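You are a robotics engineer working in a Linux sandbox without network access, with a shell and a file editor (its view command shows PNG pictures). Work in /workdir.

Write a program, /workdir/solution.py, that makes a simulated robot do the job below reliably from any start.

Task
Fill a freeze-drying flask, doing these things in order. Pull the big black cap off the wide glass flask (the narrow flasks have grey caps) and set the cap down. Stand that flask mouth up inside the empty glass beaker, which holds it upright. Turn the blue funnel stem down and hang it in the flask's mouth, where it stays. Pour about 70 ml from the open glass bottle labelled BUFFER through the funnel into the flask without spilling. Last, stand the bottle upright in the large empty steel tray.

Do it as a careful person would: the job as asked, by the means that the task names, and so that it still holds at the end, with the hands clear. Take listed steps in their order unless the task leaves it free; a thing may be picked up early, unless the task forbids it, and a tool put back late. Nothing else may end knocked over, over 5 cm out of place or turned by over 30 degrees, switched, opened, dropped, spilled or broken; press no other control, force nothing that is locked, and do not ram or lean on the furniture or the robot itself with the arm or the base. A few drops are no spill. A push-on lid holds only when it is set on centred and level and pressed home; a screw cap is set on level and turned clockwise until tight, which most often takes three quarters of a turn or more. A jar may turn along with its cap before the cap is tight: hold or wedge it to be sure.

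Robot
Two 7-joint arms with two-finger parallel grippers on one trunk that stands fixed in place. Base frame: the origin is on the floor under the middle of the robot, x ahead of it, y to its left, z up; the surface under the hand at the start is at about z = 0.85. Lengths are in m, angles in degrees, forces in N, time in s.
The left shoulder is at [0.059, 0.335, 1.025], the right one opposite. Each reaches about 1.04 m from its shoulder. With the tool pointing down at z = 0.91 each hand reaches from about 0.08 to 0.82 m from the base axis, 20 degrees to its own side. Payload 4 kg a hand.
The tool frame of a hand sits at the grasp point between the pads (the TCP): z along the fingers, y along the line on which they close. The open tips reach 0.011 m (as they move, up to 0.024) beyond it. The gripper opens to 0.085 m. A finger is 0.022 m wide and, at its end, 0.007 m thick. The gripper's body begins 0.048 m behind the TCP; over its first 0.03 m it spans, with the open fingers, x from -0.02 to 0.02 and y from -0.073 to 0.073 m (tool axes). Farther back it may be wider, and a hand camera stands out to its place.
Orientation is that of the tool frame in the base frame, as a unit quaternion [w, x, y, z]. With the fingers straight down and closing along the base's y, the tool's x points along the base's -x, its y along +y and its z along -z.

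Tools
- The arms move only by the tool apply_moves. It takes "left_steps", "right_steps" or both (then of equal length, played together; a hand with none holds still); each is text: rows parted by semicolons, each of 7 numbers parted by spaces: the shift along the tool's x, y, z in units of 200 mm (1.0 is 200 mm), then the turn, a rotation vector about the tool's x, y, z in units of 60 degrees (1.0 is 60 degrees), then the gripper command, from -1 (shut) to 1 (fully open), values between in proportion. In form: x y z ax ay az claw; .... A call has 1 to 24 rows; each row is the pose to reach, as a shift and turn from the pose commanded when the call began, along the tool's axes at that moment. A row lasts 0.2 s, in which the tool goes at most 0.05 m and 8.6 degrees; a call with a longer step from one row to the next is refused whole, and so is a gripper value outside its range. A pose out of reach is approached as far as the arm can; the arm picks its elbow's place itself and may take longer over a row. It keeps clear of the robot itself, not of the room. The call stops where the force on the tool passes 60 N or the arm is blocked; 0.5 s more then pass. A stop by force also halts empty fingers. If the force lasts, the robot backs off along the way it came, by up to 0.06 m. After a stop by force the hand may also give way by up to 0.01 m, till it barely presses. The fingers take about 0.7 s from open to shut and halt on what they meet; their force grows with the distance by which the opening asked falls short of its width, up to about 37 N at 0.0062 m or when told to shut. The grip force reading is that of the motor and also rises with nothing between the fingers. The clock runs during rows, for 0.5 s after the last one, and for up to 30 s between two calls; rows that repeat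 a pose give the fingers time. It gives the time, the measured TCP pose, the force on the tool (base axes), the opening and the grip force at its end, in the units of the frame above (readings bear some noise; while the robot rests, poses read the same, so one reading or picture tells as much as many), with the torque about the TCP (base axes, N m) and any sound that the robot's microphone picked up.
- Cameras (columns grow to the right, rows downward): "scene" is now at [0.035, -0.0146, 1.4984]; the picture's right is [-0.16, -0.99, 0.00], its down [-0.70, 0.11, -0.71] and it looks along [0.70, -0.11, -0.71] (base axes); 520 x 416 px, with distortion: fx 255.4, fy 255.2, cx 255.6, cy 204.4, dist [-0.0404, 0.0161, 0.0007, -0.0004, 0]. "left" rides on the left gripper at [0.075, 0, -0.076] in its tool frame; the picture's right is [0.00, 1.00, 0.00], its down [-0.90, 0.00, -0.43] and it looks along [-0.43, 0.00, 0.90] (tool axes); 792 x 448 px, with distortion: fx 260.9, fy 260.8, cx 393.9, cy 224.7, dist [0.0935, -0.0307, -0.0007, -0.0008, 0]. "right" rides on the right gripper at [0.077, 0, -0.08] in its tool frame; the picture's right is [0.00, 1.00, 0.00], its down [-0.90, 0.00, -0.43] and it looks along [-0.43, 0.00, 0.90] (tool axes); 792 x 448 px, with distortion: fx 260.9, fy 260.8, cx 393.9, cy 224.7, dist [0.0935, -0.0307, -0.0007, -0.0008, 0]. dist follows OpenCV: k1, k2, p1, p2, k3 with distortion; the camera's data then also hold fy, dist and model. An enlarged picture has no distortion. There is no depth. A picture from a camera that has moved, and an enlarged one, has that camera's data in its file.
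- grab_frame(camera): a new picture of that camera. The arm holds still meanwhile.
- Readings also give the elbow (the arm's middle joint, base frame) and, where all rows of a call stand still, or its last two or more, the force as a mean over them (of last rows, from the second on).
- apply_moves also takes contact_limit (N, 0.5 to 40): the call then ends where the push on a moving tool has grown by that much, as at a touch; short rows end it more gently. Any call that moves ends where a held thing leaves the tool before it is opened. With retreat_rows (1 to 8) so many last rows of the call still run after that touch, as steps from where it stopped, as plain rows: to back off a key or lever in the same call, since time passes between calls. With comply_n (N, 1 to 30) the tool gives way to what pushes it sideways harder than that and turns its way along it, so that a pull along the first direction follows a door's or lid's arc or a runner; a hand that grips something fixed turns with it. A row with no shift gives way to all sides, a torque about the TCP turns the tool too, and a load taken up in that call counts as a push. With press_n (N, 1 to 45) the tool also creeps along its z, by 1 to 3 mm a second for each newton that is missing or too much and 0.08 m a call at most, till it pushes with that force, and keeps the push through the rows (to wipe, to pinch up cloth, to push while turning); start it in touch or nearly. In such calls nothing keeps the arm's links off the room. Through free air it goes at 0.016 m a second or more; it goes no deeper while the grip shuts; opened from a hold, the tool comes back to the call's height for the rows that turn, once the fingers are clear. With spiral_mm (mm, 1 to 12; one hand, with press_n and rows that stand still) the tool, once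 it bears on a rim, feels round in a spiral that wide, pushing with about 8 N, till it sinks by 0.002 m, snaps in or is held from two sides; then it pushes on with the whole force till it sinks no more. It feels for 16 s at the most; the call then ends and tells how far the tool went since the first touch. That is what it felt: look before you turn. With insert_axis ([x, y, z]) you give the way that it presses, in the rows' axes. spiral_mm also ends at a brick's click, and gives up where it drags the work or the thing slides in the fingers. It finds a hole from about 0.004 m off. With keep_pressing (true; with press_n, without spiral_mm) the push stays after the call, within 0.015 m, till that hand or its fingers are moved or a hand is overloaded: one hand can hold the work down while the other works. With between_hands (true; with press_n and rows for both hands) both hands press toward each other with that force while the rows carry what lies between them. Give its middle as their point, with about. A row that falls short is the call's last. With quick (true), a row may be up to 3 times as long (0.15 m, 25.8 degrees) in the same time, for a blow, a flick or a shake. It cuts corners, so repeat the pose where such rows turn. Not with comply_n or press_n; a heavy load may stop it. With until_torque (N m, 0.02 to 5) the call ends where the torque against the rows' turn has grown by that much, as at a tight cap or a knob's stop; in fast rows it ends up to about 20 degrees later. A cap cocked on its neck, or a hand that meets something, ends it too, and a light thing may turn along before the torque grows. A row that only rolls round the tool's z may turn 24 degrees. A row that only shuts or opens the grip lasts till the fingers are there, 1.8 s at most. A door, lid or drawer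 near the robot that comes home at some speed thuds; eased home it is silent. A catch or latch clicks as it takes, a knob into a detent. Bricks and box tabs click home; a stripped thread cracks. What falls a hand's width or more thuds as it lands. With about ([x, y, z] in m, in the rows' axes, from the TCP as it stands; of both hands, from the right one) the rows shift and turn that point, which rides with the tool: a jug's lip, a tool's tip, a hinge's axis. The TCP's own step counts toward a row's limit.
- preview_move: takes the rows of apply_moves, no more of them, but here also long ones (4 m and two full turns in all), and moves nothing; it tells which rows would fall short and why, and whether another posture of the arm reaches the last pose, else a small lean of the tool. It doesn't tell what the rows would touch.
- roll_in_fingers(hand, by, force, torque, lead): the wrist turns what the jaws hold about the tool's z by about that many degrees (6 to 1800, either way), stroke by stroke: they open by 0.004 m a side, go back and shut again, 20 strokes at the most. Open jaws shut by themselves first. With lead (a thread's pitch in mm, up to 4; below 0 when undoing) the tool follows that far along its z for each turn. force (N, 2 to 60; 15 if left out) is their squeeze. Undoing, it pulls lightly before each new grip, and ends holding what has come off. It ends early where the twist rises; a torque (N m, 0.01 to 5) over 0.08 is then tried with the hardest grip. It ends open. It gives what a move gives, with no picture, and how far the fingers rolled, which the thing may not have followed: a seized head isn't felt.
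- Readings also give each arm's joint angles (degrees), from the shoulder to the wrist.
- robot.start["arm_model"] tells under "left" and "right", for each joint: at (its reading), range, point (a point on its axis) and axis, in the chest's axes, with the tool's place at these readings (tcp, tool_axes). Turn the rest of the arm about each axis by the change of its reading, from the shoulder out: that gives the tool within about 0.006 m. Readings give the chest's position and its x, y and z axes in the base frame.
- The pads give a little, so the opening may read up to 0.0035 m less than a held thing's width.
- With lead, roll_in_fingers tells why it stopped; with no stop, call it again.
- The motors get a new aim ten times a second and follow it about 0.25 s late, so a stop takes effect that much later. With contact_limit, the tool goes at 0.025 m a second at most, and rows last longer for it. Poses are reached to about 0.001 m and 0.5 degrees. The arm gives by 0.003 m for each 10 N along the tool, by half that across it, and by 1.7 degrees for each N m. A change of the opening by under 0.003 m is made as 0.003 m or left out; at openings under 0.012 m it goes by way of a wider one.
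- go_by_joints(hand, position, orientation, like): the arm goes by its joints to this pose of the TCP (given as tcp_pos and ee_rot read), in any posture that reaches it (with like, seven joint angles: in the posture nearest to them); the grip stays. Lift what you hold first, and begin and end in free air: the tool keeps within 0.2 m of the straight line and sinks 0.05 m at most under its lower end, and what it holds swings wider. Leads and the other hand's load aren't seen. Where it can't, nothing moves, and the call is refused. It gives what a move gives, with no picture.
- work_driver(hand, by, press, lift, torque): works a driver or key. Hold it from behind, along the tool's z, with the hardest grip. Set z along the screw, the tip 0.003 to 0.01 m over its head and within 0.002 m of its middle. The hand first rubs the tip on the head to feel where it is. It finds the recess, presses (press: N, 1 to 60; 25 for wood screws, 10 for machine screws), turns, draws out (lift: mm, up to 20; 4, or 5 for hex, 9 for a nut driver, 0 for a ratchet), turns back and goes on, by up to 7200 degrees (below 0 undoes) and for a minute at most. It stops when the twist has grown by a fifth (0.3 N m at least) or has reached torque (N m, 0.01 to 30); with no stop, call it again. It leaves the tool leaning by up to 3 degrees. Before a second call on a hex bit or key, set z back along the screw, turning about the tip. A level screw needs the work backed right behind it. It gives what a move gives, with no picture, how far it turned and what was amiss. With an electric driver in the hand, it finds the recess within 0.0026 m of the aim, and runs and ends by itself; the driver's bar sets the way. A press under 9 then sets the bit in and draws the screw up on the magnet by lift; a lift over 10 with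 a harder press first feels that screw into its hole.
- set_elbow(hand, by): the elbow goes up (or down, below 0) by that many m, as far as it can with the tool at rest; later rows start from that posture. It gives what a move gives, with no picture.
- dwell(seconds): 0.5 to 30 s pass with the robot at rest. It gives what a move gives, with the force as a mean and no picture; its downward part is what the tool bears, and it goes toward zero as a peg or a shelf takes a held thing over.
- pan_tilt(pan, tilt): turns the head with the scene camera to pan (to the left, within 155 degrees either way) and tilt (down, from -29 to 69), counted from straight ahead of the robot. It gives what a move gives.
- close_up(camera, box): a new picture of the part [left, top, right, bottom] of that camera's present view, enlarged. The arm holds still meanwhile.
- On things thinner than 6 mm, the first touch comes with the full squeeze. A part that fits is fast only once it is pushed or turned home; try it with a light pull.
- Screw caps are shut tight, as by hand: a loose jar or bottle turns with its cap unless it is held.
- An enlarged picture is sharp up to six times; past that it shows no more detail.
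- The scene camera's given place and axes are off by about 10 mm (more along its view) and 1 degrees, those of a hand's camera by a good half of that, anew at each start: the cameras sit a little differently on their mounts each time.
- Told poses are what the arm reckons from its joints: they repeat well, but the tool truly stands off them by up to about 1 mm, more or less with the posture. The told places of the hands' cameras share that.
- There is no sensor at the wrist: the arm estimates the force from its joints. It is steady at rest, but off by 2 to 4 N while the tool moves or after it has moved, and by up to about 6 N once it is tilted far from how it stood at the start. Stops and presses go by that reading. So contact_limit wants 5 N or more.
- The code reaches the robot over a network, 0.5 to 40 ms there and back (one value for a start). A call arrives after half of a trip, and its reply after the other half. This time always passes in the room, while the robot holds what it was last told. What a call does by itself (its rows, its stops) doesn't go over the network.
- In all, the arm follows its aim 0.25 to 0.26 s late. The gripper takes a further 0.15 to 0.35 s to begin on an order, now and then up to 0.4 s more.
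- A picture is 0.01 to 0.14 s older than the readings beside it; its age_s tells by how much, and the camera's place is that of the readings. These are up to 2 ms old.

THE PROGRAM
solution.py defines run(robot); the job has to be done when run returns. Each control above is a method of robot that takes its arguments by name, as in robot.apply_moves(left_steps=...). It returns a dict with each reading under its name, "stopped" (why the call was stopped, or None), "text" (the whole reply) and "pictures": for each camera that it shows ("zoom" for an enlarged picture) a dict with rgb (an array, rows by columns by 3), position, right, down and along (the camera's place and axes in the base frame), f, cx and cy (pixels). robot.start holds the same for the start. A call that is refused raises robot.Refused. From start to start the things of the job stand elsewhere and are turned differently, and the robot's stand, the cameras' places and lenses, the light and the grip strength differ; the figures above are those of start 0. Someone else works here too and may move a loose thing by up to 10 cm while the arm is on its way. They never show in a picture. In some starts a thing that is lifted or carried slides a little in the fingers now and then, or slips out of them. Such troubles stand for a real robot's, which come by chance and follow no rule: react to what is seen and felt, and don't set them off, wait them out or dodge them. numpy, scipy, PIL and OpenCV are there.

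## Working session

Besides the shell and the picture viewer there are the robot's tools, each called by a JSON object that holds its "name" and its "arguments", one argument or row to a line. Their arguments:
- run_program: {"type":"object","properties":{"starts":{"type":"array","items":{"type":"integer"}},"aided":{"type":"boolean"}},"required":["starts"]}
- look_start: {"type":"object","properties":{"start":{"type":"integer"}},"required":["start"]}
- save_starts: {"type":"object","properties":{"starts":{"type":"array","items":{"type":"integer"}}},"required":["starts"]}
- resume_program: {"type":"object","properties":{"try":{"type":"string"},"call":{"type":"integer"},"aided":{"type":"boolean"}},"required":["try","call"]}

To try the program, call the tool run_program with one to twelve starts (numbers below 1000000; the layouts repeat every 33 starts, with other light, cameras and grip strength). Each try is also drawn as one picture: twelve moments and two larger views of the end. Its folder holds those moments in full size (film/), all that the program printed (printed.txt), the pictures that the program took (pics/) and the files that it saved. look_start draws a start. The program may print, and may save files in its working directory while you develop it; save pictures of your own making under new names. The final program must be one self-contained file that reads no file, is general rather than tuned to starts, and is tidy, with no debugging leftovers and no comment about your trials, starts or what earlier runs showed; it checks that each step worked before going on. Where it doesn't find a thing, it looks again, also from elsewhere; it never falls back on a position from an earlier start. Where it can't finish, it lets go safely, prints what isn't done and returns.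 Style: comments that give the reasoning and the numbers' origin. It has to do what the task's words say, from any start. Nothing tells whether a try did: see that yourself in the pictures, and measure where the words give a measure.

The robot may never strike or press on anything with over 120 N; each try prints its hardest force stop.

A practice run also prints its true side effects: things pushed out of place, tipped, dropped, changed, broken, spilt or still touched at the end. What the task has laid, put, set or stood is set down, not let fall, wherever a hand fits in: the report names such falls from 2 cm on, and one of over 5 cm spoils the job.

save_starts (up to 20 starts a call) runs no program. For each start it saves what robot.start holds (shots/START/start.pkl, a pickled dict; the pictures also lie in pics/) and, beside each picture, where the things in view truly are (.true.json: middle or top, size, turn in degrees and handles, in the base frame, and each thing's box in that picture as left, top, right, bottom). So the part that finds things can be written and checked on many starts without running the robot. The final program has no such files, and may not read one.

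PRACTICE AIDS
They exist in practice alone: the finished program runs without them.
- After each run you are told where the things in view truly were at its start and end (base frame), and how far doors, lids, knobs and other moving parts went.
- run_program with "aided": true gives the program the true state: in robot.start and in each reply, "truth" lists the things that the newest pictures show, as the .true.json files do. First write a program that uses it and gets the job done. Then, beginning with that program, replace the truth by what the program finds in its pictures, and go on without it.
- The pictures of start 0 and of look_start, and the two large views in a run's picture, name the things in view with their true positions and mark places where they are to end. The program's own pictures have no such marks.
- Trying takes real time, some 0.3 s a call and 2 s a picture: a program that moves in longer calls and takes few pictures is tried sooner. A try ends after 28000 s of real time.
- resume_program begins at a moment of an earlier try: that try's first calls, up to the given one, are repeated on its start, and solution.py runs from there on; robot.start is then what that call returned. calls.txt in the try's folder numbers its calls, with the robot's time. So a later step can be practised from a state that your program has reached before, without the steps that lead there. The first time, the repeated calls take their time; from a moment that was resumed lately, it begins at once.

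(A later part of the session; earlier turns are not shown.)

{"name": "run_program", "arguments": {
  "starts": [23,129,130,131,99,100,101,102,103,104,110,116],
  "aided": true
}}

```text
start 23: the program ran to its end; ended at 524 s after 241 calls; force stops 0; side effects: none; picture: runs/020_start23/film.png
truly, at the start (base frame, m): wide glass flask middle [0.81, 0.02, 0.885], turned -116.0 degrees; lab beaker middle [0.428, -0.016, 0.897], turned 129.0 degrees; funnel middle [0.454, 0.396, 0.912], turned 134.0 degrees; lab bottle middle [0.814, -0.363, 0.918], turned 111.0 degrees; steel instrument tray top [0.434, -0.233, 0.851], turned 55.0 degrees; steel instrument tray middle [0.434, -0.233, 0.861], turned 55.0 degrees; cap middle [0.68, -0.42, 0.863], turned -90.0 degrees
truly, at the end (base frame, m): wide glass flask middle [0.428, -0.014, 0.914], turned 94.0 degrees; lab beaker middle [0.429, -0.016, 0.897], turned 128.0 degrees; funnel middle [0.432, -0.006, 0.965], turned 58.0 degrees; lab bottle middle [0.435, -0.234, 0.919], turned -144.0 degrees; steel instrument tray top [0.434, -0.233, 0.851], turned 55.0 degrees
truly, parts that move: valve knob turns from 0 (shut) to 180 (open) degrees: -0 at the start, -0 to -0 on the way, -0 at the end; front carton flap turns from 0 (shut) to 180 (open) degrees: 104 at the start, 104 to 104 on the way, 104 at the end; back carton flap turns from 0 (shut) to 180 (open) degrees: 104 at the start, 104 to 104 on the way, 104 at the end; valve knob turns from 0 (shut) to 180 (open) degrees: -0 at the start, -0 to -0 on the way, -0 at the end; valve knob turns from 0 (shut) to 180 (open) degrees: 0 at the start, 0 to 0 on the way, 0 at the end; freeze dryer door turns from 0 (shut) to 115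 (open) degrees: 0 at the start, 0 to 0 on the way, 0 at the end; freeze dryer power switch turns from 11 (shut) to -11 (open) degrees: 11 at the start, 11 to 11 on the way, 11 at the end
202:37 205:61 208:66 211:70 Done; the flask holds about 70 ml.
real 869 cpu 48 calls 241 refused 0

start 129: the program ran to its end; ended at 529 s after 246 calls; force stops 0; side effects: none; picture: runs/020_start129/film.png
truly, at the start (base frame, m): wide glass flask middle [0.76, 0.02, 0.885], turned -116.0 degrees; lab beaker middle [0.524, 0.146, 0.897], turned 33.0 degrees; funnel middle [0.357, 0.096, 0.912], turned 177.0 degrees; lab bottle middle [0.532, -0.437, 0.918], turned -54.0 degrees; steel instrument tray top [0.442, -0.26, 0.851], turned -14.0 degrees; steel instrument tray middle [0.442, -0.26, 0.861], turned -14.0 degrees; long-port rubber valve middle [0.713, 0.124, 0.869], turned -170.0 degrees; white tabbed stopper middle [0.713, 0.252, 0.862], turned -10.0 degrees; white tabbed stopper middle [0.718, 0.231, 0.865], turned 115.0 degrees; white tabbed stopper middle [0.706, 0.277, 0.863], turned 53.0 degrees; white tabbed stopper middle [0.726, 0.27, 0.863], turned -11.0 degrees; white tabbed stopper middle [0.738, 0.235, 0.863], turned 72.0 degrees; white tabbed stopper middle [0.734, 0.254, 0.863], turned -8.0 degrees; valve knob middle [0.734, 0.082, 0.869], turned to -0.0 degrees (shut 0.0, open 180.0); small zip bag middle [0.741, 0.249, 0.86]; white tabbed stopper middle [0.734, 0.287, 0.863], turned 75.0 degrees
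truly, at the end (base frame, m): wide glass flask middle [0.524, 0.146, 0.914], turned 96.0 degrees; lab beaker middle [0.523, 0.146, 0.897], turned 33.0 degrees; funnel middle [0.53, 0.153, 0.965], turned 50.0 degrees; lab bottle middle [0.442, -0.261, 0.919], turned -165.0 degrees; steel instrument tray top [0.442, -0.26, 0.851], turned -14.0 degrees
truly, parts that move: valve knob turns from 0 (shut) to 180 (open) degrees: -0 at the start, -0 to -0 on the way, -0 at the end; front carton flap turns from 0 (shut) to 180 (open) degrees: 104 at the start, 104 to 104 on the way, 104 at the end; back carton flap turns from 0 (shut) to 180 (open) degrees: 104 at the start, 104 to 104 on the way, 104 at the end; valve knob turns from 0 (shut) to 180 (open) degrees: -0 at the start, -0 to -0 on the way, -0 at the end; valve knob turns from 0 (shut) to 180 (open) degrees: 0 at the start, 0 to 0 on the way, 0 at the end; freeze dryer door turns from 0 (shut) to 115 (open) degrees: 0 at the start, 0 to 0 on the way, 0 at the end; cool key slides from 0 (shut) to 2 (open) mm: -0 at the start, -0 to -0 on the way, -0 at the end; freeze dryer power switch turns from 11 (shut) to -11 (open) degrees: 11 at the start, 11 to 11 on the way, 11 at the end
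204:37 207:57 210:66 213:67 216:70 Done; the flask holds about 70 ml.
real 885 cpu 59 calls 243 refused 3

start 130: the program ran to its end; ended at 480 s after 238 calls; force stops 0; side effects: none; picture: runs/020_start130/film.png
truly, at the start (base frame, m): wide glass flask middle [0.76, 0.12, 0.885], turned -116.0 degrees; lab beaker middle [0.431, 0.073, 0.897], turned 54.0 degrees; funnel middle [0.454, 0.288, 0.912], turned -149.0 degrees; lab bottle middle [0.585, -0.235, 0.918], turned 64.0 degrees; steel instrument tray top [0.396, -0.121, 0.851], turned -66.0 degrees; steel instrument tray middle [0.396, -0.121, 0.861], turned -66.0 degrees; cap middle [0.63, -0.32, 0.863], turned -90.0 degrees
truly, at the end (base frame, m): wide glass flask middle [0.432, 0.074, 0.914], turned 94.0 degrees; lab beaker middle [0.431, 0.073, 0.897], turned 54.0 degrees; funnel middle [0.436, 0.081, 0.965], turned 58.0 degrees; lab bottle middle [0.395, -0.121, 0.919], turned 94.0 degrees; steel instrument tray top [0.396, -0.121, 0.851], turned -66.0 degrees
truly, parts that move: valve knob turns from 0 (shut) to 180 (open) degrees: -0 at the start, -0 to -0 on the way, -0 at the end; back carton flap turns from 0 (shut) to 180 (open) degrees: 104 at the start, 104 to 104 on the way, 104 at the end; freeze dryer door turns from 0 (shut) to 115 (open) degrees: 0 at the start, 0 to 0 on the way, 0 at the end; valve knob turns from 0 (shut) to 180 (open) degrees: -0 at the start, -0 to -0 on the way, -0 at the end; valve knob turns from 0 (shut) to 180 (open) degrees: 0 at the start, 0 to 0 on the way, 0 at the end; front carton flap turns from 0 (shut) to 180 (open) degrees: 104 at the start, 104 to 104 on the way, 104 at the end; cool key slides from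 0 (shut) to 2 (open) mm: -0 at the start, -0 to -0 on the way, -0 at the end; freeze dryer power switch turns from 11 (shut) to -11 (open) degrees: 11 at the start, 11 to 11 on the way, 11 at the end
200:47 203:65 206:70 Done; the flask holds about 70 ml.
real 774 cpu 45 calls 231 refused 7

start 131: the program ran to its end; ended at 559 s after 262 calls; force stops 0; side effects: none; picture: runs/020_start131/film.png
truly, at the start (base frame, m): wide glass flask middle [0.71, 0.12, 0.885], turned -116.0 degrees; lab beaker middle [0.403, 0.056, 0.897], turned -30.0 degrees; funnel middle [0.353, 0.202, 0.912], turned -151.0 degrees; lab bottle middle [0.524, -0.228, 0.918], turned -179.0 degrees; steel instrument tray top [0.366, -0.131, 0.851], turned -88.0 degrees; steel instrument tray middle [0.366, -0.131, 0.861], turned -88.0 degrees; long-port rubber valve middle [0.663, 0.224, 0.869], turned -170.0 degrees; valve knob middle [0.684, 0.182, 0.869], turned to -0.0 degrees (shut 0.0, open 180.0); white tabbed stopper middle [0.668, 0.331, 0.865], turned 115.0 degrees; white tabbed stopper middle [0.663, 0.352, 0.862], turned -10.0 degrees; white tabbed stopper middle [0.656, 0.377, 0.863], turned 53.0 degrees; white tabbed stopper middle [0.688, 0.335, 0.863], turned 72.0 degrees; white tabbed stopper middle [0.676, 0.37, 0.863], turned -11.0 degrees; white tabbed stopper middle [0.684, 0.354, 0.863], turned -8.0 degrees; small zip bag middle [0.691, 0.349, 0.86]; white tabbed stopper middle [0.684, 0.387, 0.863], turned 75.0 degrees
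truly, at the end (base frame, m): wide glass flask middle [0.404, 0.06, 0.914], turned 95.0 degrees; lab beaker middle [0.402, 0.06, 0.897], turned -31.0 degrees; funnel middle [0.409, 0.067, 0.965], turned 54.0 degrees; lab bottle middle [0.366, -0.132, 0.919], turned -150.0 degrees; steel instrument tray top [0.366, -0.131, 0.851], turned -88.0 degrees; freeze dryer door middle [0.686, -0.502, 1.03], turned to 0.0 degrees (shut 0.0, open 115.0); cool key middle [0.695, -0.683, 1.062], slid to -0.0 (shut 0.0, open 0.002)
truly, parts that move: valve knob turns from 0 (shut) to 180 (open) degrees: -0 at the start, -0 to -0 on the way, -0 at the end; freeze dryer door turns from 0 (shut) to 115 (open) degrees: 0 at the start, 0 to 0 on the way, 0 at the end; cool key slides from 0 (shut) to 2 (open) mm: -0 at the start, -0 to -0 on the way, -0 at the end; front carton flap turns from 0 (shut) to 180 (open) degrees: 104 at the start, 104 to 104 on the way, 104 at the end; back carton flap turns from 0 (shut) to 180 (open) degrees: 104 at the start, 104 to 104 on the way, 104 at the end; valve knob turns from 0 (shut) to 180 (open) degrees: -0 at the start, -0 to -0 on the way, -0 at the end; valve knob turns from 0 (shut) to 180 (open) degrees: 0 at the start, 0 to 0 on the way, 0 at the end; freeze dryer power switch turns from 11 (shut) to -11 (open) degrees: 11 at the start, 11 to 11 on the way, 11 at the end
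Trouble: the black cap slipped out of the right hand @62.
  [72 hunt black cap None]Trouble: the right arm has no clear way to where it is needed @72.
Trouble: the right arm has no clear way to where it is needed @72.
Trouble: the right arm has no clear way to where it is needed @72.
The cap could not be picked up again; it stays where it fell.
  STOPPED 163 apply_moves stopped in row 5 (right hand): the held thing left the tool; the commanded pose is now the measured one
Trouble: the bottle slipped out of the right hand @164.
  [173 hunt bottle None]226:34 229:57 232:66 235:68 Done; the flask holds about 68 ml.
real 886 cpu 57 calls 257 refused 5

start 99: the program ran to its end; ended at 531 s after 249 calls; force stops 0; side effects: none; picture: runs/020_start99/film.png
truly, at the start (base frame, m): wide glass flask middle [0.76, 0.07, 0.885], turned -116.0 degrees; lab beaker middle [0.397, 0.073, 0.897], turned -139.0 degrees; funnel middle [0.383, 0.218, 0.912], turned -85.0 degrees; lab bottle middle [0.474, -0.416, 0.918], turned 4.0 degrees; steel instrument tray top [0.374, -0.105, 0.851], turned 92.0 degrees; steel instrument tray middle [0.374, -0.105, 0.861], turned 92.0 degrees
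truly, at the end (base frame, m): wide glass flask middle [0.396, 0.071, 0.914], turned 97.0 degrees; lab beaker middle [0.398, 0.073, 0.897], turned -138.0 degrees; funnel middle [0.405, 0.069, 0.966], turned -5.0 degrees; lab bottle middle [0.374, -0.11, 0.919], turned 49.0 degrees; steel instrument tray top [0.374, -0.105, 0.851], turned 92.0 degrees
truly, parts that move: valve knob turns from 0 (shut) to 180 (open) degrees: -0 at the start, -0 to -0 on the way, -0 at the end; front carton flap turns from 0 (shut) to 180 (open) degrees: 104 at the start, 104 to 104 on the way, 104 at the end; back carton flap turns from 0 (shut) to 180 (open) degrees: 104 at the start, 104 to 104 on the way, 104 at the end; freeze dryer door turns from 0 (shut) to 115 (open) degrees: 0 at the start, 0 to 0 on the way, 0 at the end; valve knob turns from 0 (shut) to 180 (open) degrees: -0 at the start, -0 to -0 on the way, -0 at the end; valve knob turns from 0 (shut) to 180 (open) degrees: 0 at the start, 0 to 0 on the way, 0 at the end; cool key slides from 0 (shut) to 2 (open) mm: -0 at the start, -0 to -0 on the way, -0 at the end; freeze dryer power switch turns from 11 (shut) to -11 (open) degrees: 11 at the start, 11 to 11 on the way, 11 at the end
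200:29 203:40 206:69 209:39 212:70 215:71 Done; the flask holds about 71 ml.
real 918 cpu 56 calls 243 refused 6

start 100: the program ran to its end; ended at 573 s after 275 calls; force stops 0; side effects: none; picture: runs/020_start100/film.png
truly, at the start (base frame, m): wide glass flask middle [0.76, 0.02, 0.885], turned -116.0 degrees; lab beaker middle [0.423, 0.029, 0.897], turned 151.0 degrees; funnel middle [0.369, 0.285, 0.912], turned 54.0 degrees; lab bottle middle [0.551, -0.145, 0.918], turned -88.0 degrees; steel instrument tray top [0.494, -0.328, 0.851], turned -76.0 degrees; steel instrument tray middle [0.494, -0.328, 0.861], turned -76.0 degrees; cap middle [0.63, -0.42, 0.863], turned -90.0 degrees
truly, at the end (base frame, m): wide glass flask middle [0.42, 0.03, 0.914], turned 96.0 degrees; lab beaker middle [0.423, 0.029, 0.897], turned 151.0 degrees; funnel middle [0.423, 0.037, 0.965], turned 65.0 degrees; lab bottle middle [0.494, -0.327, 0.919], turned -89.0 degrees; steel instrument tray top [0.494, -0.328, 0.851], turned -76.0 degrees
truly, parts that move: valve knob turns from 0 (shut) to 180 (open) degrees: -0 at the start, -0 to -0 on the way, -0 at the end; front carton flap turns from 0 (shut) to 180 (open) degrees: 104 at the start, 104 to 104 on the way, 104 at the end; valve knob turns from 0 (shut) to 180 (open) degrees: 0 at the start, 0 to 0 on the way, 0 at the end; valve knob turns from 0 (shut) to 180 (open) degrees: -0 at the start, -0 to -0 on the way, -0 at the end; freeze dryer door turns from 0 (shut) to 115 (open) degrees: 0 at the start, 0 to 0 on the way, 0 at the end
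  [108 grip funnel False]Trouble: the left hand got no good hold of the funnel @109.
Trouble: the funnel is not where it was @113.
  [121 hunt funnel None]Trouble: the left hand got no good hold of the funnel @135.
234:23 237:44 240:61 243:63 246:66 249:71 Done; the flask holds about 71 ml.
real 943 cpu 57 calls 273 refused 2

start 101: the program ran to its end; ended at 505 s after 243 calls; force stops 0; side effects: none; picture: runs/020_start101/film.png
truly, at the start (base frame, m): wide glass flask middle [0.71, 0.02, 0.885], turned -116.0 degrees; lab beaker middle [0.431, -0.061, 0.897], turned -151.0 degrees; funnel middle [0.409, 0.165, 0.912], turned -171.0 degrees; lab bottle middle [0.463, -0.458, 0.918], turned -130.0 degrees; steel instrument tray top [0.411, -0.269, 0.851], turned 151.0 degrees; steel instrument tray middle [0.411, -0.269, 0.861], turned 151.0 degrees; cap middle [0.58, -0.42, 0.863], turned -90.0 degrees
truly, at the end (base frame, m): wide glass flask middle [0.429, -0.059, 0.914], turned 94.0 degrees; lab beaker middle [0.43, -0.059, 0.897], turned -151.0 degrees; funnel middle [0.437, -0.058, 0.965], turned 7.0 degrees; lab bottle middle [0.411, -0.267, 0.919], turned -85.0 degrees; freeze dryer door middle [0.686, -0.602, 1.03], turned to 0.0 degrees (shut 0.0, open 115.0)
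truly, parts that move: freeze dryer door turns from 0 (shut) to 115 (open) degrees: 0 at the start, 0 to 0 on the way, 0 at the end; valve knob turns from 0 (shut) to 180 (open) degrees: -0 at the start, -0 to -0 on the way, -0 at the end; valve knob turns from 0 (shut) to 180 (open) degrees: -0 at the start, -0 to -0 on the way, -0 at the end; valve knob turns from 0 (shut) to 180 (open) degrees: 0 at the start, 0 to 0 on the way, 0 at the end; front carton flap turns from 0 (shut) to 180 (open) degrees: 104 at the start, 104 to 104 on the way, 104 at the end; cool key slides from 0 (shut) to 2 (open) mm: -0 at the start, -0 to -0 on the way, -0 at the end; freeze dryer power switch turns from 11 (shut) to -11 (open) degrees: 11 at the start, 11 to 11 on the way, 11 at the end; vacuum key slides from 0 (shut) to 2 (open) mm: -0 at the start, -0 to -0 on the way, -0 at the end
200:34 203:55 206:64 209:68 Done; the flask holds about 68 ml.
real 882 cpu 53 calls 235 refused 8

start 102: the program ran to its end; ended at 489 s after 237 calls; force stops 0; side effects: none; picture: runs/020_start102/film.png
truly, at the start (base frame, m): wide glass flask middle [0.76, 0.07, 0.885], turned -116.0 degrees; lab beaker middle [0.475, -0.058, 0.897], turned -77.0 degrees; funnel middle [0.429, 0.162, 0.912], turned 170.0 degrees; lab bottle middle [0.533, -0.246, 0.918], turned 91.0 degrees; steel instrument tray top [0.378, -0.264, 0.851], turned 64.0 degrees; steel instrument tray middle [0.378, -0.264, 0.861], turned 64.0 degrees; long-port rubber valve middle [0.713, 0.174, 0.869], turned -170.0 degrees; white tabbed stopper middle [0.718, 0.281, 0.865], turned 115.0 degrees; white tabbed stopper middle [0.713, 0.302, 0.862], turned -10.0 degrees; white tabbed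 stopper middle [0.706, 0.327, 0.863], turned 53.0 degrees; valve knob middle [0.734, 0.132, 0.869], turned to -0.0 degrees (shut 0.0, open 180.0); white tabbed stopper middle [0.726, 0.32, 0.863], turned -11.0 degrees; white tabbed stopper middle [0.738, 0.285, 0.863], turned 72.0 degrees; white tabbed stopper middle [0.734, 0.304, 0.863], turned -8.0 degrees; small zip bag middle [0.741, 0.299, 0.86]; white tabbed stopper middle [0.734, 0.337, 0.863], turned 75.0 degrees
truly, at the end (base frame, m): wide glass flask middle [0.474, -0.06, 0.914], turned 95.0 degrees; lab beaker middle [0.474, -0.058, 0.897], turned -77.0 degrees; funnel middle [0.48, -0.055, 0.965], turned 41.0 degrees; lab bottle middle [0.377, -0.263, 0.919], turned 106.0 degrees; steel instrument tray top [0.378, -0.264, 0.851], turned 64.0 degrees
truly, parts that move: valve knob turns from 0 (shut) to 180 (open) degrees: -0 at the start, -0 to -0 on the way, -0 at the end; front carton flap turns from 0 (shut) to 180 (open) degrees: 104 at the start, 104 to 104 on the way, 104 at the end; back carton flap turns from 0 (shut) to 180 (open) degrees: 104 at the start, 104 to 104 on the way, 104 at the end; freeze dryer door turns from 0 (shut) to 115 (open) degrees: 0 at the start, 0 to 0 on the way, 0 at the end; valve knob turns from 0 (shut) to 180 (open) degrees: -0 at the start, -0 to -0 on the way, -0 at the end; valve knob turns from 0 (shut) to 180 (open) degrees: 0 at the start, 0 to 0 on the way, 0 at the end; cool key slides from 0 (shut) to 2 (open) mm: -0 at the start, -0 to -0 on the way, -0 at the end
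202:38 205:60 208:71 Done; the flask holds about 71 ml.
real 840 cpu 54 calls 233 refused 4

start 103: the program ran to its end; ended at 539 s after 259 calls; force stops 0; side effects: none; picture: runs/020_start103/film.png
truly, at the start (base frame, m): wide glass flask middle [0.76, 0.12, 0.885], turned -116.0 degrees; lab beaker middle [0.472, 0.286, 0.897], turned 64.0 degrees; funnel middle [0.391, 0.156, 0.912], turned -176.0 degrees; lab bottle middle [0.528, -0.133, 0.918], turned -37.0 degrees; steel instrument tray top [0.436, -0.297, 0.851], turned 165.0 degrees; steel instrument tray middle [0.436, -0.297, 0.861], turned 165.0 degrees; long-port rubber valve middle [0.713, 0.224, 0.869], turned -170.0 degrees; valve knob middle [0.734, 0.182, 0.869], turned to -0.0 degrees (shut 0.0, open 180.0); white tabbed stopper middle [0.718, 0.331, 0.865], turned 115.0 degrees; white tabbed stopper middle [0.713, 0.352, 0.862], turned -10.0 degrees; white tabbed stopper middle [0.706, 0.377, 0.863], turned 53.0 degrees; white tabbed stopper middle [0.738, 0.335, 0.863], turned 72.0 degrees; white tabbed stopper middle [0.726, 0.37, 0.863], turned -11.0 degrees
truly, at the end (base frame, m): wide glass flask middle [0.472, 0.29, 0.914], turned 108.0 degrees; lab beaker middle [0.472, 0.287, 0.897], turned 64.0 degrees; funnel middle [0.476, 0.295, 0.965], turned 51.0 degrees; lab bottle middle [0.435, -0.3, 0.919], turned 150.0 degrees; steel instrument tray top [0.436, -0.297, 0.851], turned 165.0 degrees
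truly, parts that move: valve knob turns from 0 (shut) to 180 (open) degrees: -0 at the start, -0 to -0 on the way, -0 at the end; front carton flap turns from 0 (shut) to 180 (open) degrees: 104 at the start, 104 to 104 on the way, 104 at the end; back carton flap turns from 0 (shut) to 180 (open) degrees: 104 at the start, 104 to 104 on the way, 104 at the end; freeze dryer door turns from 0 (shut) to 115 (open) degrees: 0 at the start, 0 to 0 on the way, 0 at the end; valve knob turns from 0 (shut) to 180 (open) degrees: -0 at the start, -0 to -0 on the way, -0 at the end; valve knob turns from 0 (shut) to 180 (open) degrees: 0 at the start, 0 to 0 on the way, 0 at the end; cool key slides from 0 (shut) to 2 (open) mm: -0 at the start, -0 to -0 on the way, -0 at the end
  STOPPED 155 apply_moves stopped in row 6 (right hand): the held thing left the tool; the commanded pose is now the measured one
  heard 155 thud
Trouble: the bottle slipped out of the right hand @156.
  [166 hunt bottle None]222:23 225:63 228:67 231:71 Done; the flask holds about 71 ml.
real 899 cpu 48 calls 257 refused 2

start 104: the program ran to its end; ended at 587 s after 266 calls; force stops 0; side effects: none; picture: runs/020_start104/film.png
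truly, at the start (base frame, m): wide glass flask middle [0.76, 0.07, 0.885], turned -116.0 degrees; lab beaker middle [0.387, 0.0, 0.897], turned -39.0 degrees; funnel middle [0.52, 0.252, 0.912], turned -67.0 degrees; lab bottle middle [0.711, -0.381, 0.918], turned -159.0 degrees; steel instrument tray top [0.381, -0.327, 0.851], turned 115.0 degrees; steel instrument tray middle [0.381, -0.327, 0.861], turned 115.0 degrees
truly, at the end (base frame, m): wide glass flask middle [0.386, -0.002, 0.914], turned 96.0 degrees; lab beaker middle [0.385, -0.001, 0.897], turned -39.0 degrees; funnel middle [0.396, -0.003, 0.966], turned -4.0 degrees; lab bottle middle [0.381, -0.327, 0.919], turned -24.0 degrees; steel instrument tray top [0.381, -0.327, 0.851], turned 115.0 degrees; steel instrument tray middle [0.381, -0.327, 0.861], turned 115.0 degrees
truly, parts that move: valve knob turns from 0 (shut) to 180 (open) degrees: -0 at the start, -0 to -0 on the way, -0 at the end; front carton flap turns from 0 (shut) to 180 (open) degrees: 104 at the start, 104 to 104 on the way, 104 at the end; back carton flap turns from 0 (shut) to 180 (open) degrees: 104 at the start, 104 to 104 on the way, 104 at the end; freeze dryer door turns from 0 (shut) to 115 (open) degrees: 0 at the start, 0 to 0 on the way, 0 at the end; valve knob turns from 0 (shut) to 180 (open) degrees: -0 at the start, -0 to -0 on the way, -0 at the end; valve knob turns from 0 (shut) to 180 (open) degrees: 0 at the start, 0 to 0 on the way, 0 at the end; third manifold knob turns from 0 (shut) to 180 (open) degrees: 0 at the start, 0 to 0 on the way, 0 at the end; cool key slides from 0 (shut) to 2 (open) mm: -0 at the start, -0 to -0 on the way, -0 at the end
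Trouble: the bottle is not where it was @89.
  [97 hunt bottle None]219:38 222:60 225:64 228:64 231:63 234:70 Done; the flask holds about 70 ml.
real 943 cpu 68 calls 264 refused 2

start 110: the program ran to its end; ended at 492 s after 236 calls; force stops 0; side effects: none; picture: runs/020_start110/film.png
truly, at the start (base frame, m): wide glass flask middle [0.76, 0.07, 0.885], turned -116.0 degrees; lab beaker middle [0.517, -0.078, 0.897], turned -28.0 degrees; funnel middle [0.553, 0.365, 0.912], turned 49.0 degrees; lab bottle middle [0.753, -0.324, 0.918], turned -147.0 degrees; steel instrument tray top [0.39, -0.23, 0.851], turned -90.0 degrees; steel instrument tray middle [0.39, -0.23, 0.861], turned -90.0 degrees; long-port rubber valve middle [0.713, 0.174, 0.869], turned -170.0 degrees; cap middle [0.63, -0.37, 0.863], turned -90.0 degrees; valve knob middle [0.734, 0.132, 0.869], turned to -0.0 degrees (shut 0.0, open 180.0); white tabbed stopper middle [0.718, 0.281, 0.865], turned 115.0 degrees; white tabbed stopper middle [0.713, 0.302, 0.862], turned -10.0 degrees; white tabbed stopper middle [0.706, 0.327, 0.863], turned 53.0 degrees; white tabbed stopper middle [0.738, 0.285, 0.863], turned 72.0 degrees; white tabbed stopper middle [0.726, 0.32, 0.863], turned -11.0 degrees; white tabbed stopper middle [0.734, 0.304, 0.863], turned -8.0 degrees; small zip bag middle [0.741, 0.299, 0.86]
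truly, at the end (base frame, m): wide glass flask middle [0.516, -0.077, 0.914], turned 93.0 degrees; lab beaker middle [0.515, -0.077, 0.897], turned -27.0 degrees; funnel middle [0.52, -0.068, 0.966], turned 64.0 degrees; lab bottle middle [0.389, -0.229, 0.919], turned -43.0 degrees; steel instrument tray top [0.39, -0.23, 0.851], turned -90.0 degrees
truly, parts that move: valve knob turns from 0 (shut) to 180 (open) degrees: -0 at the start, -0 to -0 on the way, -0 at the end; front carton flap turns from 0 (shut) to 180 (open) degrees: 104 at the start, 104 to 104 on the way, 104 at the end; back carton flap turns from 0 (shut) to 180 (open) degrees: 104 at the start, 104 to 104 on the way, 104 at the end; freeze dryer door turns from 0 (shut) to 115 (open) degrees: 0 at the start, 0 to 0 on the way, 0 at the end; valve knob turns from 0 (shut) to 180 (open) degrees: -0 at the start, -0 to -0 on the way, -0 at the end; valve knob turns from 0 (shut) to 180 (open) degrees: 0 at the start, 0 to 0 on the way, 0 at the end; cool key slides from 0 (shut) to 2 (open) mm: -0 at the start, -0 to -0 on the way, -0 at the end; freeze dryer power switch turns from 11 (shut) to -11 (open) degrees: 11 at the start, 11 to 11 on the way, 11 at the end
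200:37 203:58 206:63 209:65 212:71 Done; the flask holds about 71 ml.
real 874 cpu 46 calls 235 refused 1

start 116: the program ran to its end; ended at 504 s after 241 calls; force stops 0; side effects: none; picture: runs/020_start116/film.png
truly, at the start (base frame, m): wide glass flask middle [0.76, 0.12, 0.885], turned -116.0 degrees; lab beaker middle [0.458, 0.052, 0.897], turned -16.0 degrees; funnel middle [0.544, 0.264, 0.912], turned -85.0 degrees; lab bottle middle [0.53, -0.401, 0.918], turned 18.0 degrees; steel instrument tray top [0.461, -0.256, 0.851], turned -9.0 degrees; steel instrument tray middle [0.461, -0.256, 0.861], turned -9.0 degrees
truly, at the end (base frame, m): wide glass flask middle [0.46, 0.055, 0.914], turned 95.0 degrees; lab beaker middle [0.458, 0.054, 0.897], turned -15.0 degrees; funnel middle [0.469, 0.055, 0.965], turned 8.0 degrees; lab bottle middle [0.46, -0.253, 0.919], turned 48.0 degrees; steel instrument tray top [0.461, -0.256, 0.851], turned -9.0 degrees
truly, parts that move: valve knob turns from 0 (shut) to 180 (open) degrees: -0 at the start, -0 to -0 on the way, -0 at the end; front carton flap turns from 0 (shut) to 180 (open) degrees: 104 at the start, 104 to 104 on the way, 104 at the end; back carton flap turns from 0 (shut) to 180 (open) degrees: 104 at the start, 104 to 104 on the way, 104 at the end; freeze dryer door turns from 0 (shut) to 115 (open) degrees: 0 at the start, 0 to 0 on the way, 0 at the end; valve knob turns from 0 (shut) to 180 (open) degrees: -0 at the start, -0 to -0 on the way, -0 at the end; valve knob turns from 0 (shut) to 180 (open) degrees: 0 at the start, 0 to 0 on the way, 0 at the end; cool key slides from 0 (shut) to 2 (open) mm: -0 at the start, -0 to -0 on the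 way, -0 at the end; freeze dryer power switch turns from 11 (shut) to -11 (open) degrees: 11 at the start, 11 to 11 on the way, 11 at the end
202:23 205:43 208:62 211:66 214:68 Done; the flask holds about 68 ml.
real 865 cpu 45 calls 238 refused 3
```

```bash
cd /workdir && python show.py 020_start131 52 78; python show.py 020_start131 156 166;  python show.py 020_start103 148 158
```

```text
   f25 CAPPED_FLASK fit<<genexp<best_of [51, 52] s [0.54 0.39] c [1.1 0.2] d [ 0.2 -0.9 -0.3] 8.3° err [-0.6 -1.4 -0.6]
   f26 CAPPED_FLASK fit<<genexp<best_of [51, 52] s [0.54 0.39] c [1.1 0.2] d [ 0.2 -0.7 -0.7] 0.2° err [-0.6 -1.3 -0.5]
   f27 CAPPED_FLASK fit<<genexp<best_of [51, 52] s [0.54 0.38] c [1.2 0.2] d [-0.3 -4.1 -2.9] 4.2° err [-1.1 -4.5 -2.2]
53 apply r t132 [ 0.479 -0.015  1.215] g0.0604 F [ 2  1 -2]  
54 apply r t133 [ 0.48  -0.015  1.215] g0.0352 F [ 2  1 -3]  
55 apply r t136 [ 0.479 -0.036  1.244] g0.0352 F [ 2  1 -3]  pop
   f28 FLASK fit<<genexp<best_of [56] s [0.49 0.33] c [1.  0.2] d [0.1 0.2 1.3] 4.8° err [-1.  -3.8 -1.8]
   f29 FLASK fit<<genexp<best_of [56] s [0.5  0.39] c [1.  0.2] d [-0.1  1.   0.5] 2.9° err [-1.2 -3.4 -1.6]
   f30 FLASK fit<<genexp<best_of [56] s [0.2  0.41] c [1.  0.2] d [ 0.6 -4.   0.1] 0.8° err [-0.5 -8.6 -0.8]
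57 apply r t137 [ 0.479 -0.068  1.283] g0.0352 F [ 2  1 -2]  
58 go_by r t144 [ 0.747 -0.018  1.082] g0.0352 F [ 1 -1 -2]  
   f31 BEAKER fit<settle<confirm [59] s [0. 0.] c [0. 0.] d [0. 0. 0.] 0.0° err [ 1.1 -0.9  0.5]
   f32 FUNNEL fit<settle<confirm [59] s [0.62] c [0.3] d [-0.5 -0.2  0. ] 0.0° err [7.8 4.8 0.5]
   f33 BOTTLE fit<settle<confirm [59] s [0. 0.] c [0. 0.] d [0. 0. 0.] 0.0° err [-1.2 -1.7 -0. ]
60 apply r t145 [ 0.746 -0.018  0.983] g0.0352 F [ 1 -1 -2]  
61 apply r t148 [ 0.746 -0.019  0.931] g0.0000 F [ 1  0 -2] stopped in row 3 (right hand): the held  
62 dwell r t149 [ 0.746 -0.019  0.931] g0.0000 F [ 1  0 -2]  
63 go_by l t152 [0.3  0.56 1.22] g0.0580 F [ 1 -1 -2]  
64 apply r t154 [ 0.746 -0.02   1.039] g0.0000 F [ 0  2 -2]  
65 apply r t156 [ 0.746 -0.019  1.039] g0.0853 F [ 0  2 -1]  
66 go_by r t158 [ 0.622 -0.123  1.096] g0.0853 F [ 0  0 -1]  
68 go_by r t161 [0.721 0.069 1.199] g0.0853 F [ 0  0 -2]  
69 go_by r t165 [0.546 0.054 1.046] g0.0853 F [ 1 -1 -2]  
   f34 CAP fit<settle<<genexp [67, 70] s [0.64] c [2.] d [ 4.4  0.2 -3.8] 1.1° err [ 0.6 -1.4 -3.8]
71 go_by r t170 [ 0.757 -0.238  1.354] g0.0853 F [ 1 -2 -1]  
72 go_by r t175 [ 0.299 -0.56   1.22 ] g0.0853 F [ 1 -2  0]  
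73 go_by l t178 [0.48 0.05 1.14] g0.0580 F [-2 -1  1]  
74 go_by r t182 [ 0.478 -0.088  1.287] g0.0853 F [ 2  1 -4]  
75 apply r t184 [ 0.478 -0.088  1.287] g0.0752 F [ 2  1 -2]  
   f50 FLASK fit<<genexp<best_of [76, 77] s [0.18 0.18] c [1.3 0.1] d [0.7 2.7 1.8] 9.6° err [-0.3 -4.7 10.9]
   f85 FLASK fit<<genexp<best_of [76, 77] s [0.49 0.36] c [1.3 0. ] d [ 1.2 -3.3  2.3] 5.4° err [0.2 7.6 5.1]
   f91 FLASK fit<<genexp<best_of [76, 77] s [0.55 0.16] c [1.3 0.1] d [ 0.7 -0.5 -0.7] 8.0° err [-0.3 -2.7 -1.8]
78 apply r t194 [ 0.48  -0.026  1.233] g0.0752 F [ 1  0 -3]  
   f276 CAP fit<settle<confirm [156] s [0.66] c [1.] d [ 1.7  2.3 -0.1] 0.0° err [ 2.3  0.9 -3.8]
   f277 BEAKER fit<settle<confirm [156] s [0.56 0.5 ] c [0.7 1. ] d [ 1.9 -2.5 -0.1] 0.0° err [ 2.8 -4.5  0.4]
   f278 BOTTLE fit<settle<find [156] s [0.81 0.44] c [1. 1.] d [ 0.7 -0.5 -0. ] 0.0° err [-0.5 -2.2 -0. ]
   f279 BOTTLE fit<settle<<genexp [156] s [0.81 0.44] c [1. 1.] d [-0.8 -0.5 -0. ] 0.0° err [-0.  -2.2 -0. ]
157 apply r t346 [ 0.504 -0.305  0.952] g0.0853 F [ 1  1 -2]  
   f283 CAP fit<settle<confirm [158] s [0.58] c [1.] d [ 2.8  3.2 -0. ] 0.0° err [ 3.4  1.8 -3.8]
   f284 BEAKER fit<settle<confirm [158] s [0.09 0.64] c [0.7 1. ] d [ 0.7  5.2 -0. ] 0.0° err [1.7 3.2 0.5]
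   f285 BOTTLE fit<settle<find [158] s [0.69 0.46] c [1. 1.] d [ 0.1 -0.7 -0.1] 0.0° err [-0.4 -2.9 -0.1]
   f286 BOTTLE fit<settle<<genexp [158] s [0.69 0.46] c [1. 1.] d [ 0.1 -0.4 -0.1] 0.0° err [-0.4 -2.6 -0.1]
159 apply r t350 [ 0.522 -0.233  0.912] g0.0853 F [ 1  0 -3]  
160 apply r t352 [ 0.522 -0.234  0.912] g0.0677 F [ 1  1 -4]  
161 apply r t354 [ 0.522 -0.234  0.942] g0.0677 F [ 1  1 -6]  
   f290 BOTTLE fit<<genexp<best_of [162] s [0.67 0.38] c [1.  0.6] d [-0.8 -0.6 -0.2] 7.4° err [-0.5 -2.9 -0.5]
   f291 BOTTLE fit<<genexp<best_of [162] s [0.72 0.42] c [1.  0.7] d [ 0.5  1.5 -0.8] 0.5° err [ 0.5 -1.6 -0.5]
   f292 BOTTLE fit<<genexp<best_of [162] s [0.72 0.43] c [1.  0.6] d [ 0.8  2.7 -1.4] 7.5° err [ 0.7 -1.2 -0.7]
163 apply r t356 [ 0.522 -0.234  1.062] g0.0128 F [ 0  0 -2] stopped in row 5 (right hand): the held  
164 dwell r t357 [ 0.522 -0.234  1.062] g0.0000 F [ 0  0 -2]  
165 apply r t359 [ 0.522 -0.234  1.062] g0.0853 F [ 0  0 -2]  
166 go_by r t364 [ 0.43  -0.263  1.131] g0.0853 F [ 0  0 -2]  
   f140 CAP fit<settle<confirm [148] s [0.68] c [1.] d [ 0.4 -0.7 -0.1] 0.0° err [-0.3  0.7 -0.1]
   f141 BEAKER fit<settle<confirm [148] s [0.57 0.59] c [0.7 1. ] d [-2.2 -0.2 -0.1] 0.0° err [-0.6  3.4  0.4]
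   f142 BOTTLE fit<settle<find [148] s [0.88 0.63] c [1. 1.] d [ 0.2 -0.3 -0. ] 0.0° err [-0.8  0.8 -0. ]
   f143 BOTTLE fit<settle<<genexp [148] s [0.88 0.61] c [1. 1.] d [-1.2 -0.5 -0. ] 0.0° err [-0.3  0.5 -0. ]
149 apply r t305 [ 0.526 -0.21   0.952] g0.0853 F [ 0 -1  1]  
   f147 CAP fit<settle<confirm [150] s [0.52] c [1.] d [ 1.2 -1.8 -0.1] 0.0° err [ 0.4 -0.4 -0.1]
   f148 BEAKER fit<settle<confirm [150] s [0.57 0.64] c [0.7 1. ] d [-1.5 -1.4 -0.3] 0.0° err [0.1 2.2 0.2]
   f149 BOTTLE fit<settle<find [150] s [0.81 0.5 ] c [1. 1.] d [ 1. -1. -0.] 0.0° err [ 0.2 -0.2 -0. ]
   f150 BOTTLE fit<settle<<genexp [150] s [0.8 0.5] c [1. 1.] d [-0.9 -0.7 -0.3] 0.0° err [ 0.3  0.1 -0.3]
151 apply r t309 [ 0.528 -0.136  0.911] g0.0853 F [-1 -2  0]  
152 apply r t311 [ 0.528 -0.136  0.912] g0.0692 F [-1 -1  1]  
153 apply r t312 [ 0.53  -0.136  0.941] g0.0692 F [-1 -1 -4]  
   f154 BOTTLE fit<<genexp<best_of [154] s [0.8  0.37] c [1.  0.6] d [-0.1 -0.5  0.5] 8.0° err [ 0.2 -0.2 -0.6]
   f155 BOTTLE fit<<genexp<best_of [154] s [0.8  0.44] c [1.  0.6] d [-0.5  1.3 -0.1] 0.7° err [-0.2  0.8 -0.7]
   f156 BOTTLE fit<<genexp<best_of [154] s [0.8  0.49] c [1.  0.6] d [-0.4  2.5 -0.5] 7.2° err [-0.2  1.1 -0.8]
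155 apply r t314 [ 0.529 -0.137  1.09 ] g0.0500 F [ 0 -1  0] stopped in row 6 (right hand): the held  thud
156 dwell r t316 [ 0.529 -0.137  1.09 ] g0.0000 F [0 0 0]  
157 apply r t318 [ 0.529 -0.137  1.09 ] g0.0853 F [ 0 -1  0]  
158 go_by r t320 [ 0.43  -0.303  1.169] g0.0853 F [-1  0  0]  
```

View /workdir/runs/020_start131/film.png

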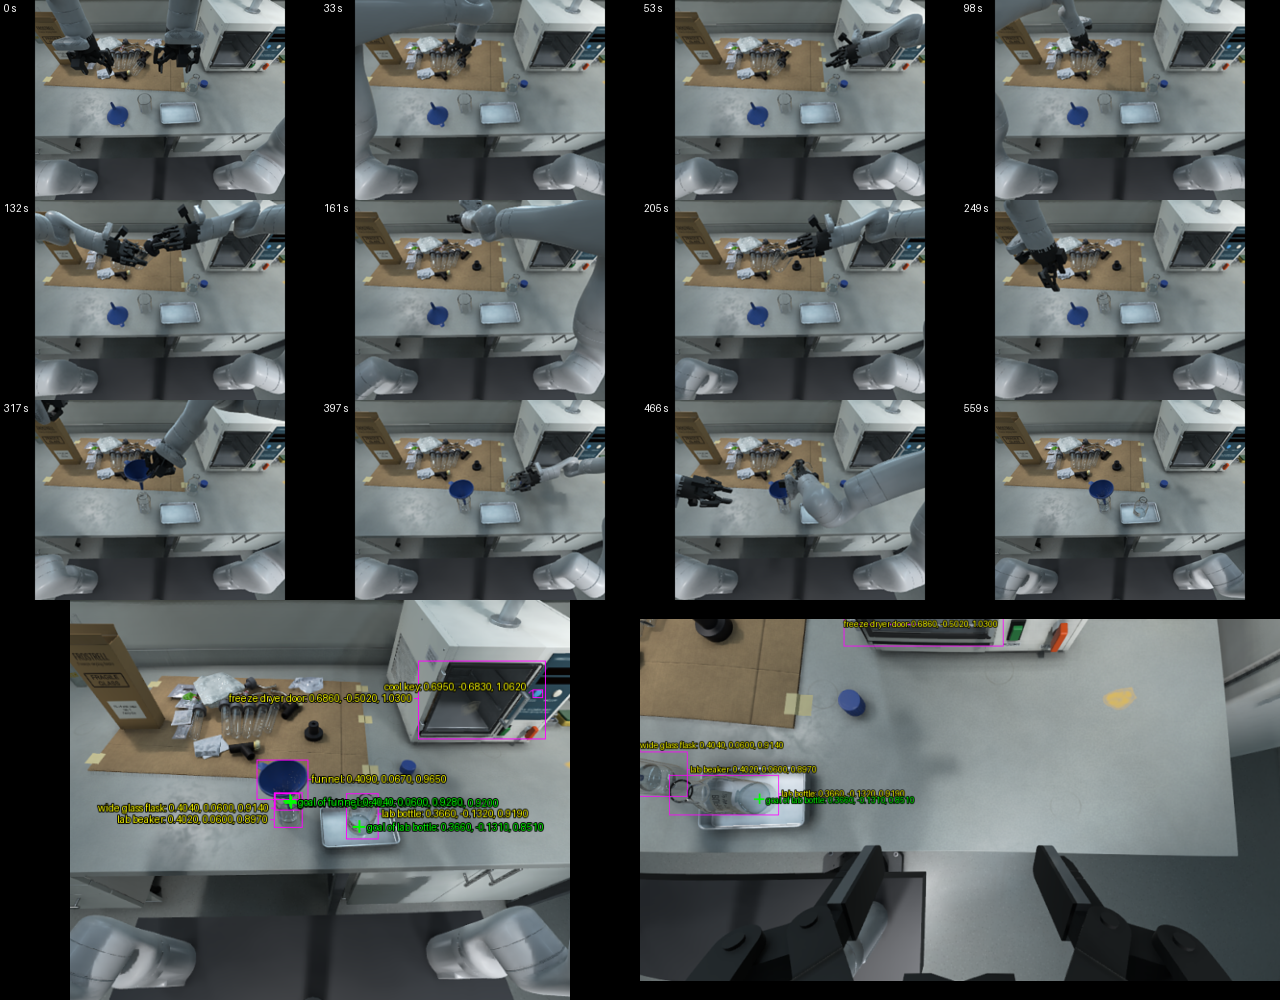

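```bash
cd /workdir && cat t_pic.py t_set.py t_use.py; ls t_l*.py; cat t_l7.py | head -60
```

```text
from t_lev2 import *
ims=[]
for a in sys.argv[1:]:
    run,ks=a.split(':'); V,T=doses(run)
    for k in map(int,ks.split(',')):
        im=cv2.resize(bgr(V[k]),(360,360)); cv2.putText(im,f'{run} {k} c{V[k].call}',(3,13),0,.45,(0,255,255),1); ims.append(im)
grid(ims,5)
"""cache of dose pictures: tmp/doses.pkl -> {run: (views, true foot, own foot)}"""
from t_lev2 import *
f='tmp/doses.pkl'; D=pickle.load(open(f,'rb')) if os.path.exists(f) else {}
for run in sys.argv[1:]:
    run=os.path.basename(run)
    if run in D: continue
    try: V,T=doses(run)
    except Exception as e: print(run,'none'); continue
    L=pickle.load(open(f'runs/{run}/log.pkl','rb'))
    own=[f['T'][:3,3] for f in L[0].get('fits',[]) if f['name']=='FLASK' and f['nparts']==1 and f['n']<V[0].call]
    c=np.array([*T['wide glass flask']['centre'][:2],.854]) if T else own[-1]
    for v in V:
        v.layers={'grey':None}; v.rgb=cv2.imencode('.png',v.rgb)[1]; v.truth=v.readings=v.screens=None
    D[run]=(V,c,own[-1] if own else c); print(run,len(V),((D[run][2]-c)*1000).round(1))
pickle.dump(D,open(f,'wb'))
from off import *
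def sets(names=None):
    for run,(V,c,own) in pickle.load(open('/workdir/tmp/doses.pkl','rb')).items():
        if names and not any(run.startswith(n) if '_' not in n else run==n for n in names): continue
        for v in V:
            v.rgb=cv2.imdecode(v.rgb,1); r,g,b=np.moveaxis(np.log(v.rgb.astype(np.float32)+12),2,0); v.layers={'grey':(r+g+b)/3,'blue':b-(r+g)/2}
        yield run,V,c,own
t_l6.py
t_l7.py
t_lev.py
t_lev2.py
t_lev3.py
t_lev4.py
t_lev5.py
from t_use import *
from scipy.ndimage import gaussian_filter
heights=np.arange(0.005,0.07,0.00025)
def profile(before,now,foot,mode):
    facing=heading_of(before.eye-foot); W=mode['W']
    arcs=BORE*np.array([level(facing+side+a) for side in (0,180) for a in np.linspace(-W,W,51)])
    discs=[]
    for aside in np.arange(-0.005,0.0055,0.001):
        points=foot+aside*level(facing+90)+heights[:,None,None]*UP+arcs
        change=now.sample('grey',now.pixels(points))-before.sample('grey',before.pixels(points))
        slope=sum(gaussian_filter1d(change,s,axis=0,order=1)*s*2.5/len(mode['S']) for s in mode['S'])
        f,b=np.split(slope*np.repeat([-1,1],51),2,1)
        if mode.get('abs'):
            f,b=(gaussian_filter1d(x,2,axis=1) for x in (f,b)); f=np.maximum(f,-mode['abs']*f); b=np.maximum(b,-mode['abs']*b)
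        if mode.get('tol'): f,b=(maximum_filter1d(x,mode['tol'],axis=0) for x in (f,b))
        f,b=(np.maximum(np.percentile(x,mode['q'],axis=1),0) for x in (f,b))
        if mode.get('tol'): f=gaussian_filter1d(f,2)
        d=np.sqrt(f*maximum_filter1d(b,25))
        if mode.get('in'):
            # dark interior against what lies beyond the back edge
            c=change[:,51:]; ins=np.array([np.median(c[max(i-60,0):max(i-12,1)]) -np.median(c[min(i+14,len(c)-1):i+40]) for i in range(len(c))])
            d=np.cbrt(d*d*np.clip(-ins,0,.3))
        discs.append(d)
    return np.max(discs,0)*(heights>0.016)
def vol(before,foot,h):
    down=math.radians(90-angle_between(before.eye-foot-UP*h,UP))
    return flask_volume(h+0.004*(math.tan(down)-math.tan(math.asin(math.sin(down)/1.47))))
modes={'old':dict(W=50,S=(2.5,6),q=50),'q30':dict(W=50,S=(2.5,6),q=30),'q30s':dict(W=55,S=(2.5,),q=30,tol=5),'abs':dict(W=55,S=(2.5,),q=30,abs=.7,tol=5),'in':{'W':50,'S':(2.5,6),'q':40,'in':1}}
if __name__=='__main__':
  for run,V,c,own in sets(['015','017_start3','018']):
    print(run)
    for name,m in modes.items():
        o=[];noise=0
        for k,v in enumerate(V[1:14],1):
            p=profile(V[0],v,own,m); i=p.argmax(); second=p[abs(np.arange(len(p))-i)>14].max()
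            if k<7: noise=max(noise,p[i])
            else: o.append('%3.0f:%.2f/%.2f'%(vol(V[0],own,heights[i]),p[i],second))
        print('  %-5s %.3f'%(name,noise),*o)
```

```bash
cd /workdir && cat t_lev2.py | head -30; python t_set.py runs/019_* runs/020_* | tr '\n' ';'; python t_pic.py 020_start99:-6,-5,-4,-3,-1 020_start103:-4,-3,-2,-1,0 020_start104:-6,-5,-3,-2,-1
```

```text
from off import *
from scipy.signal import find_peaks
runs=sys.argv[1:]; rows=[]
zs=np.arange(0,.07,.00025); az=np.arange(-60,61,1.0)
def doses(run):
    L=pickle.load(open(f'runs/{run}/log.pkl','rb')); M=[e['mounts'] for e in L if 'mounts' in e][-1]
    idx=[i for i,e in enumerate(L,1) if e['call']=='close_up' and L[i-2]['call']=='dwell' and L[i-2]['kw']['seconds']>1.5]
    first=max(i for i,e in enumerate(L,1) if e['call']=='close_up' and i<idx[0])
    return load(run,M,[first]+idx)
if __name__=='__main__':
  for n,run in enumerate(runs):
    V,T=doses(run); c=np.array([*T['wide glass flask']['centre'][:2],.854]); h=heading_of(V[0].eye-c)
    W=c+zs[:,None,None]*UP+np.array([level(h+a) for a in az])*.0275
    U=[v.sample('grey',v.pixels(W)) for v in V]; D=[u-U[0] for u in U]; D=[d-np.median(d[:20]) for d in D]; ims=[]
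    print(run,'elev %.0f dist %.2f'%(90-angle_between(V[0].eye-c-UP*.03,UP),np.linalg.norm(V[0].eye-c)),[v.call for v in V])
    for k,d in list(enumerate(D))[7:14]:
        s=np.median(-gaussian_filter1d(d,2.5,axis=0,order=1),1)*2.5*2.5
        im=np.clip(128+400*d,0,255).astype(np.uint8); im=cv2.cvtColor(np.pad(im,((0,0),(0,70))),8)
        cv2.polylines(im,[np.column_stack([150+s*100,np.arange(len(s))]).astype(np.int32)],False,(0,255,0)); ims.append(im[::-1])
        print(run,k,[(round(float(zs[i])*1000,1),round(float(s[i]),2)) for i in find_peaks(s,height=.03)[0]])
    rows.append(np.hstack(ims))
  grid(rows,1)
019_start18 15 [-0.7  0.2 -0. ];019_start19 16 [-0.3  0.8  0. ];019_start20 15 [ 1.  -0.2 -0.1];019_start21 16 [-0.1  1.7 -0.2];019_start22 18 [-0.4 -0.1  0.4];019_start23 16 [2.2 0.1 0. ];019_start24 16 [-1.6  0.   0.1];019_start25 17 [-0.5 -0.4  0.3];019_start26 15 [ 0.7 -1.2 -0.6];019_start27 17 [-0.6  0.2  0.5];019_start28 16 [-1.8  0.  -0.1];019_start29 18 [-0.3 -1.3 -0.5];020_start100 17 [ 0.1 -0.3  1. ];020_start101 15 [ 0.8 -1.4 -0.2];020_start102 14 [-0.7  0.9  0.6];020_start103 15 [ 2.5  2.2 -0.2];020_start104 18 [ 2.9 -0.9 -0.1];020_start110 17 [-0.4 -0.8  0.1];020_start116 16 [-0.5 -1.1  0. ];020_start129 17 [ 1.1 -1.5  0.4];020_start130 14 [-2.5 -0.2  0.3];020_start131 15 [ 0.2 -0.5 -0.1];020_start23 16 [-1.9 -0.2  0.2];020_start99 17 [-0.3 -0.1  0.4];
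```

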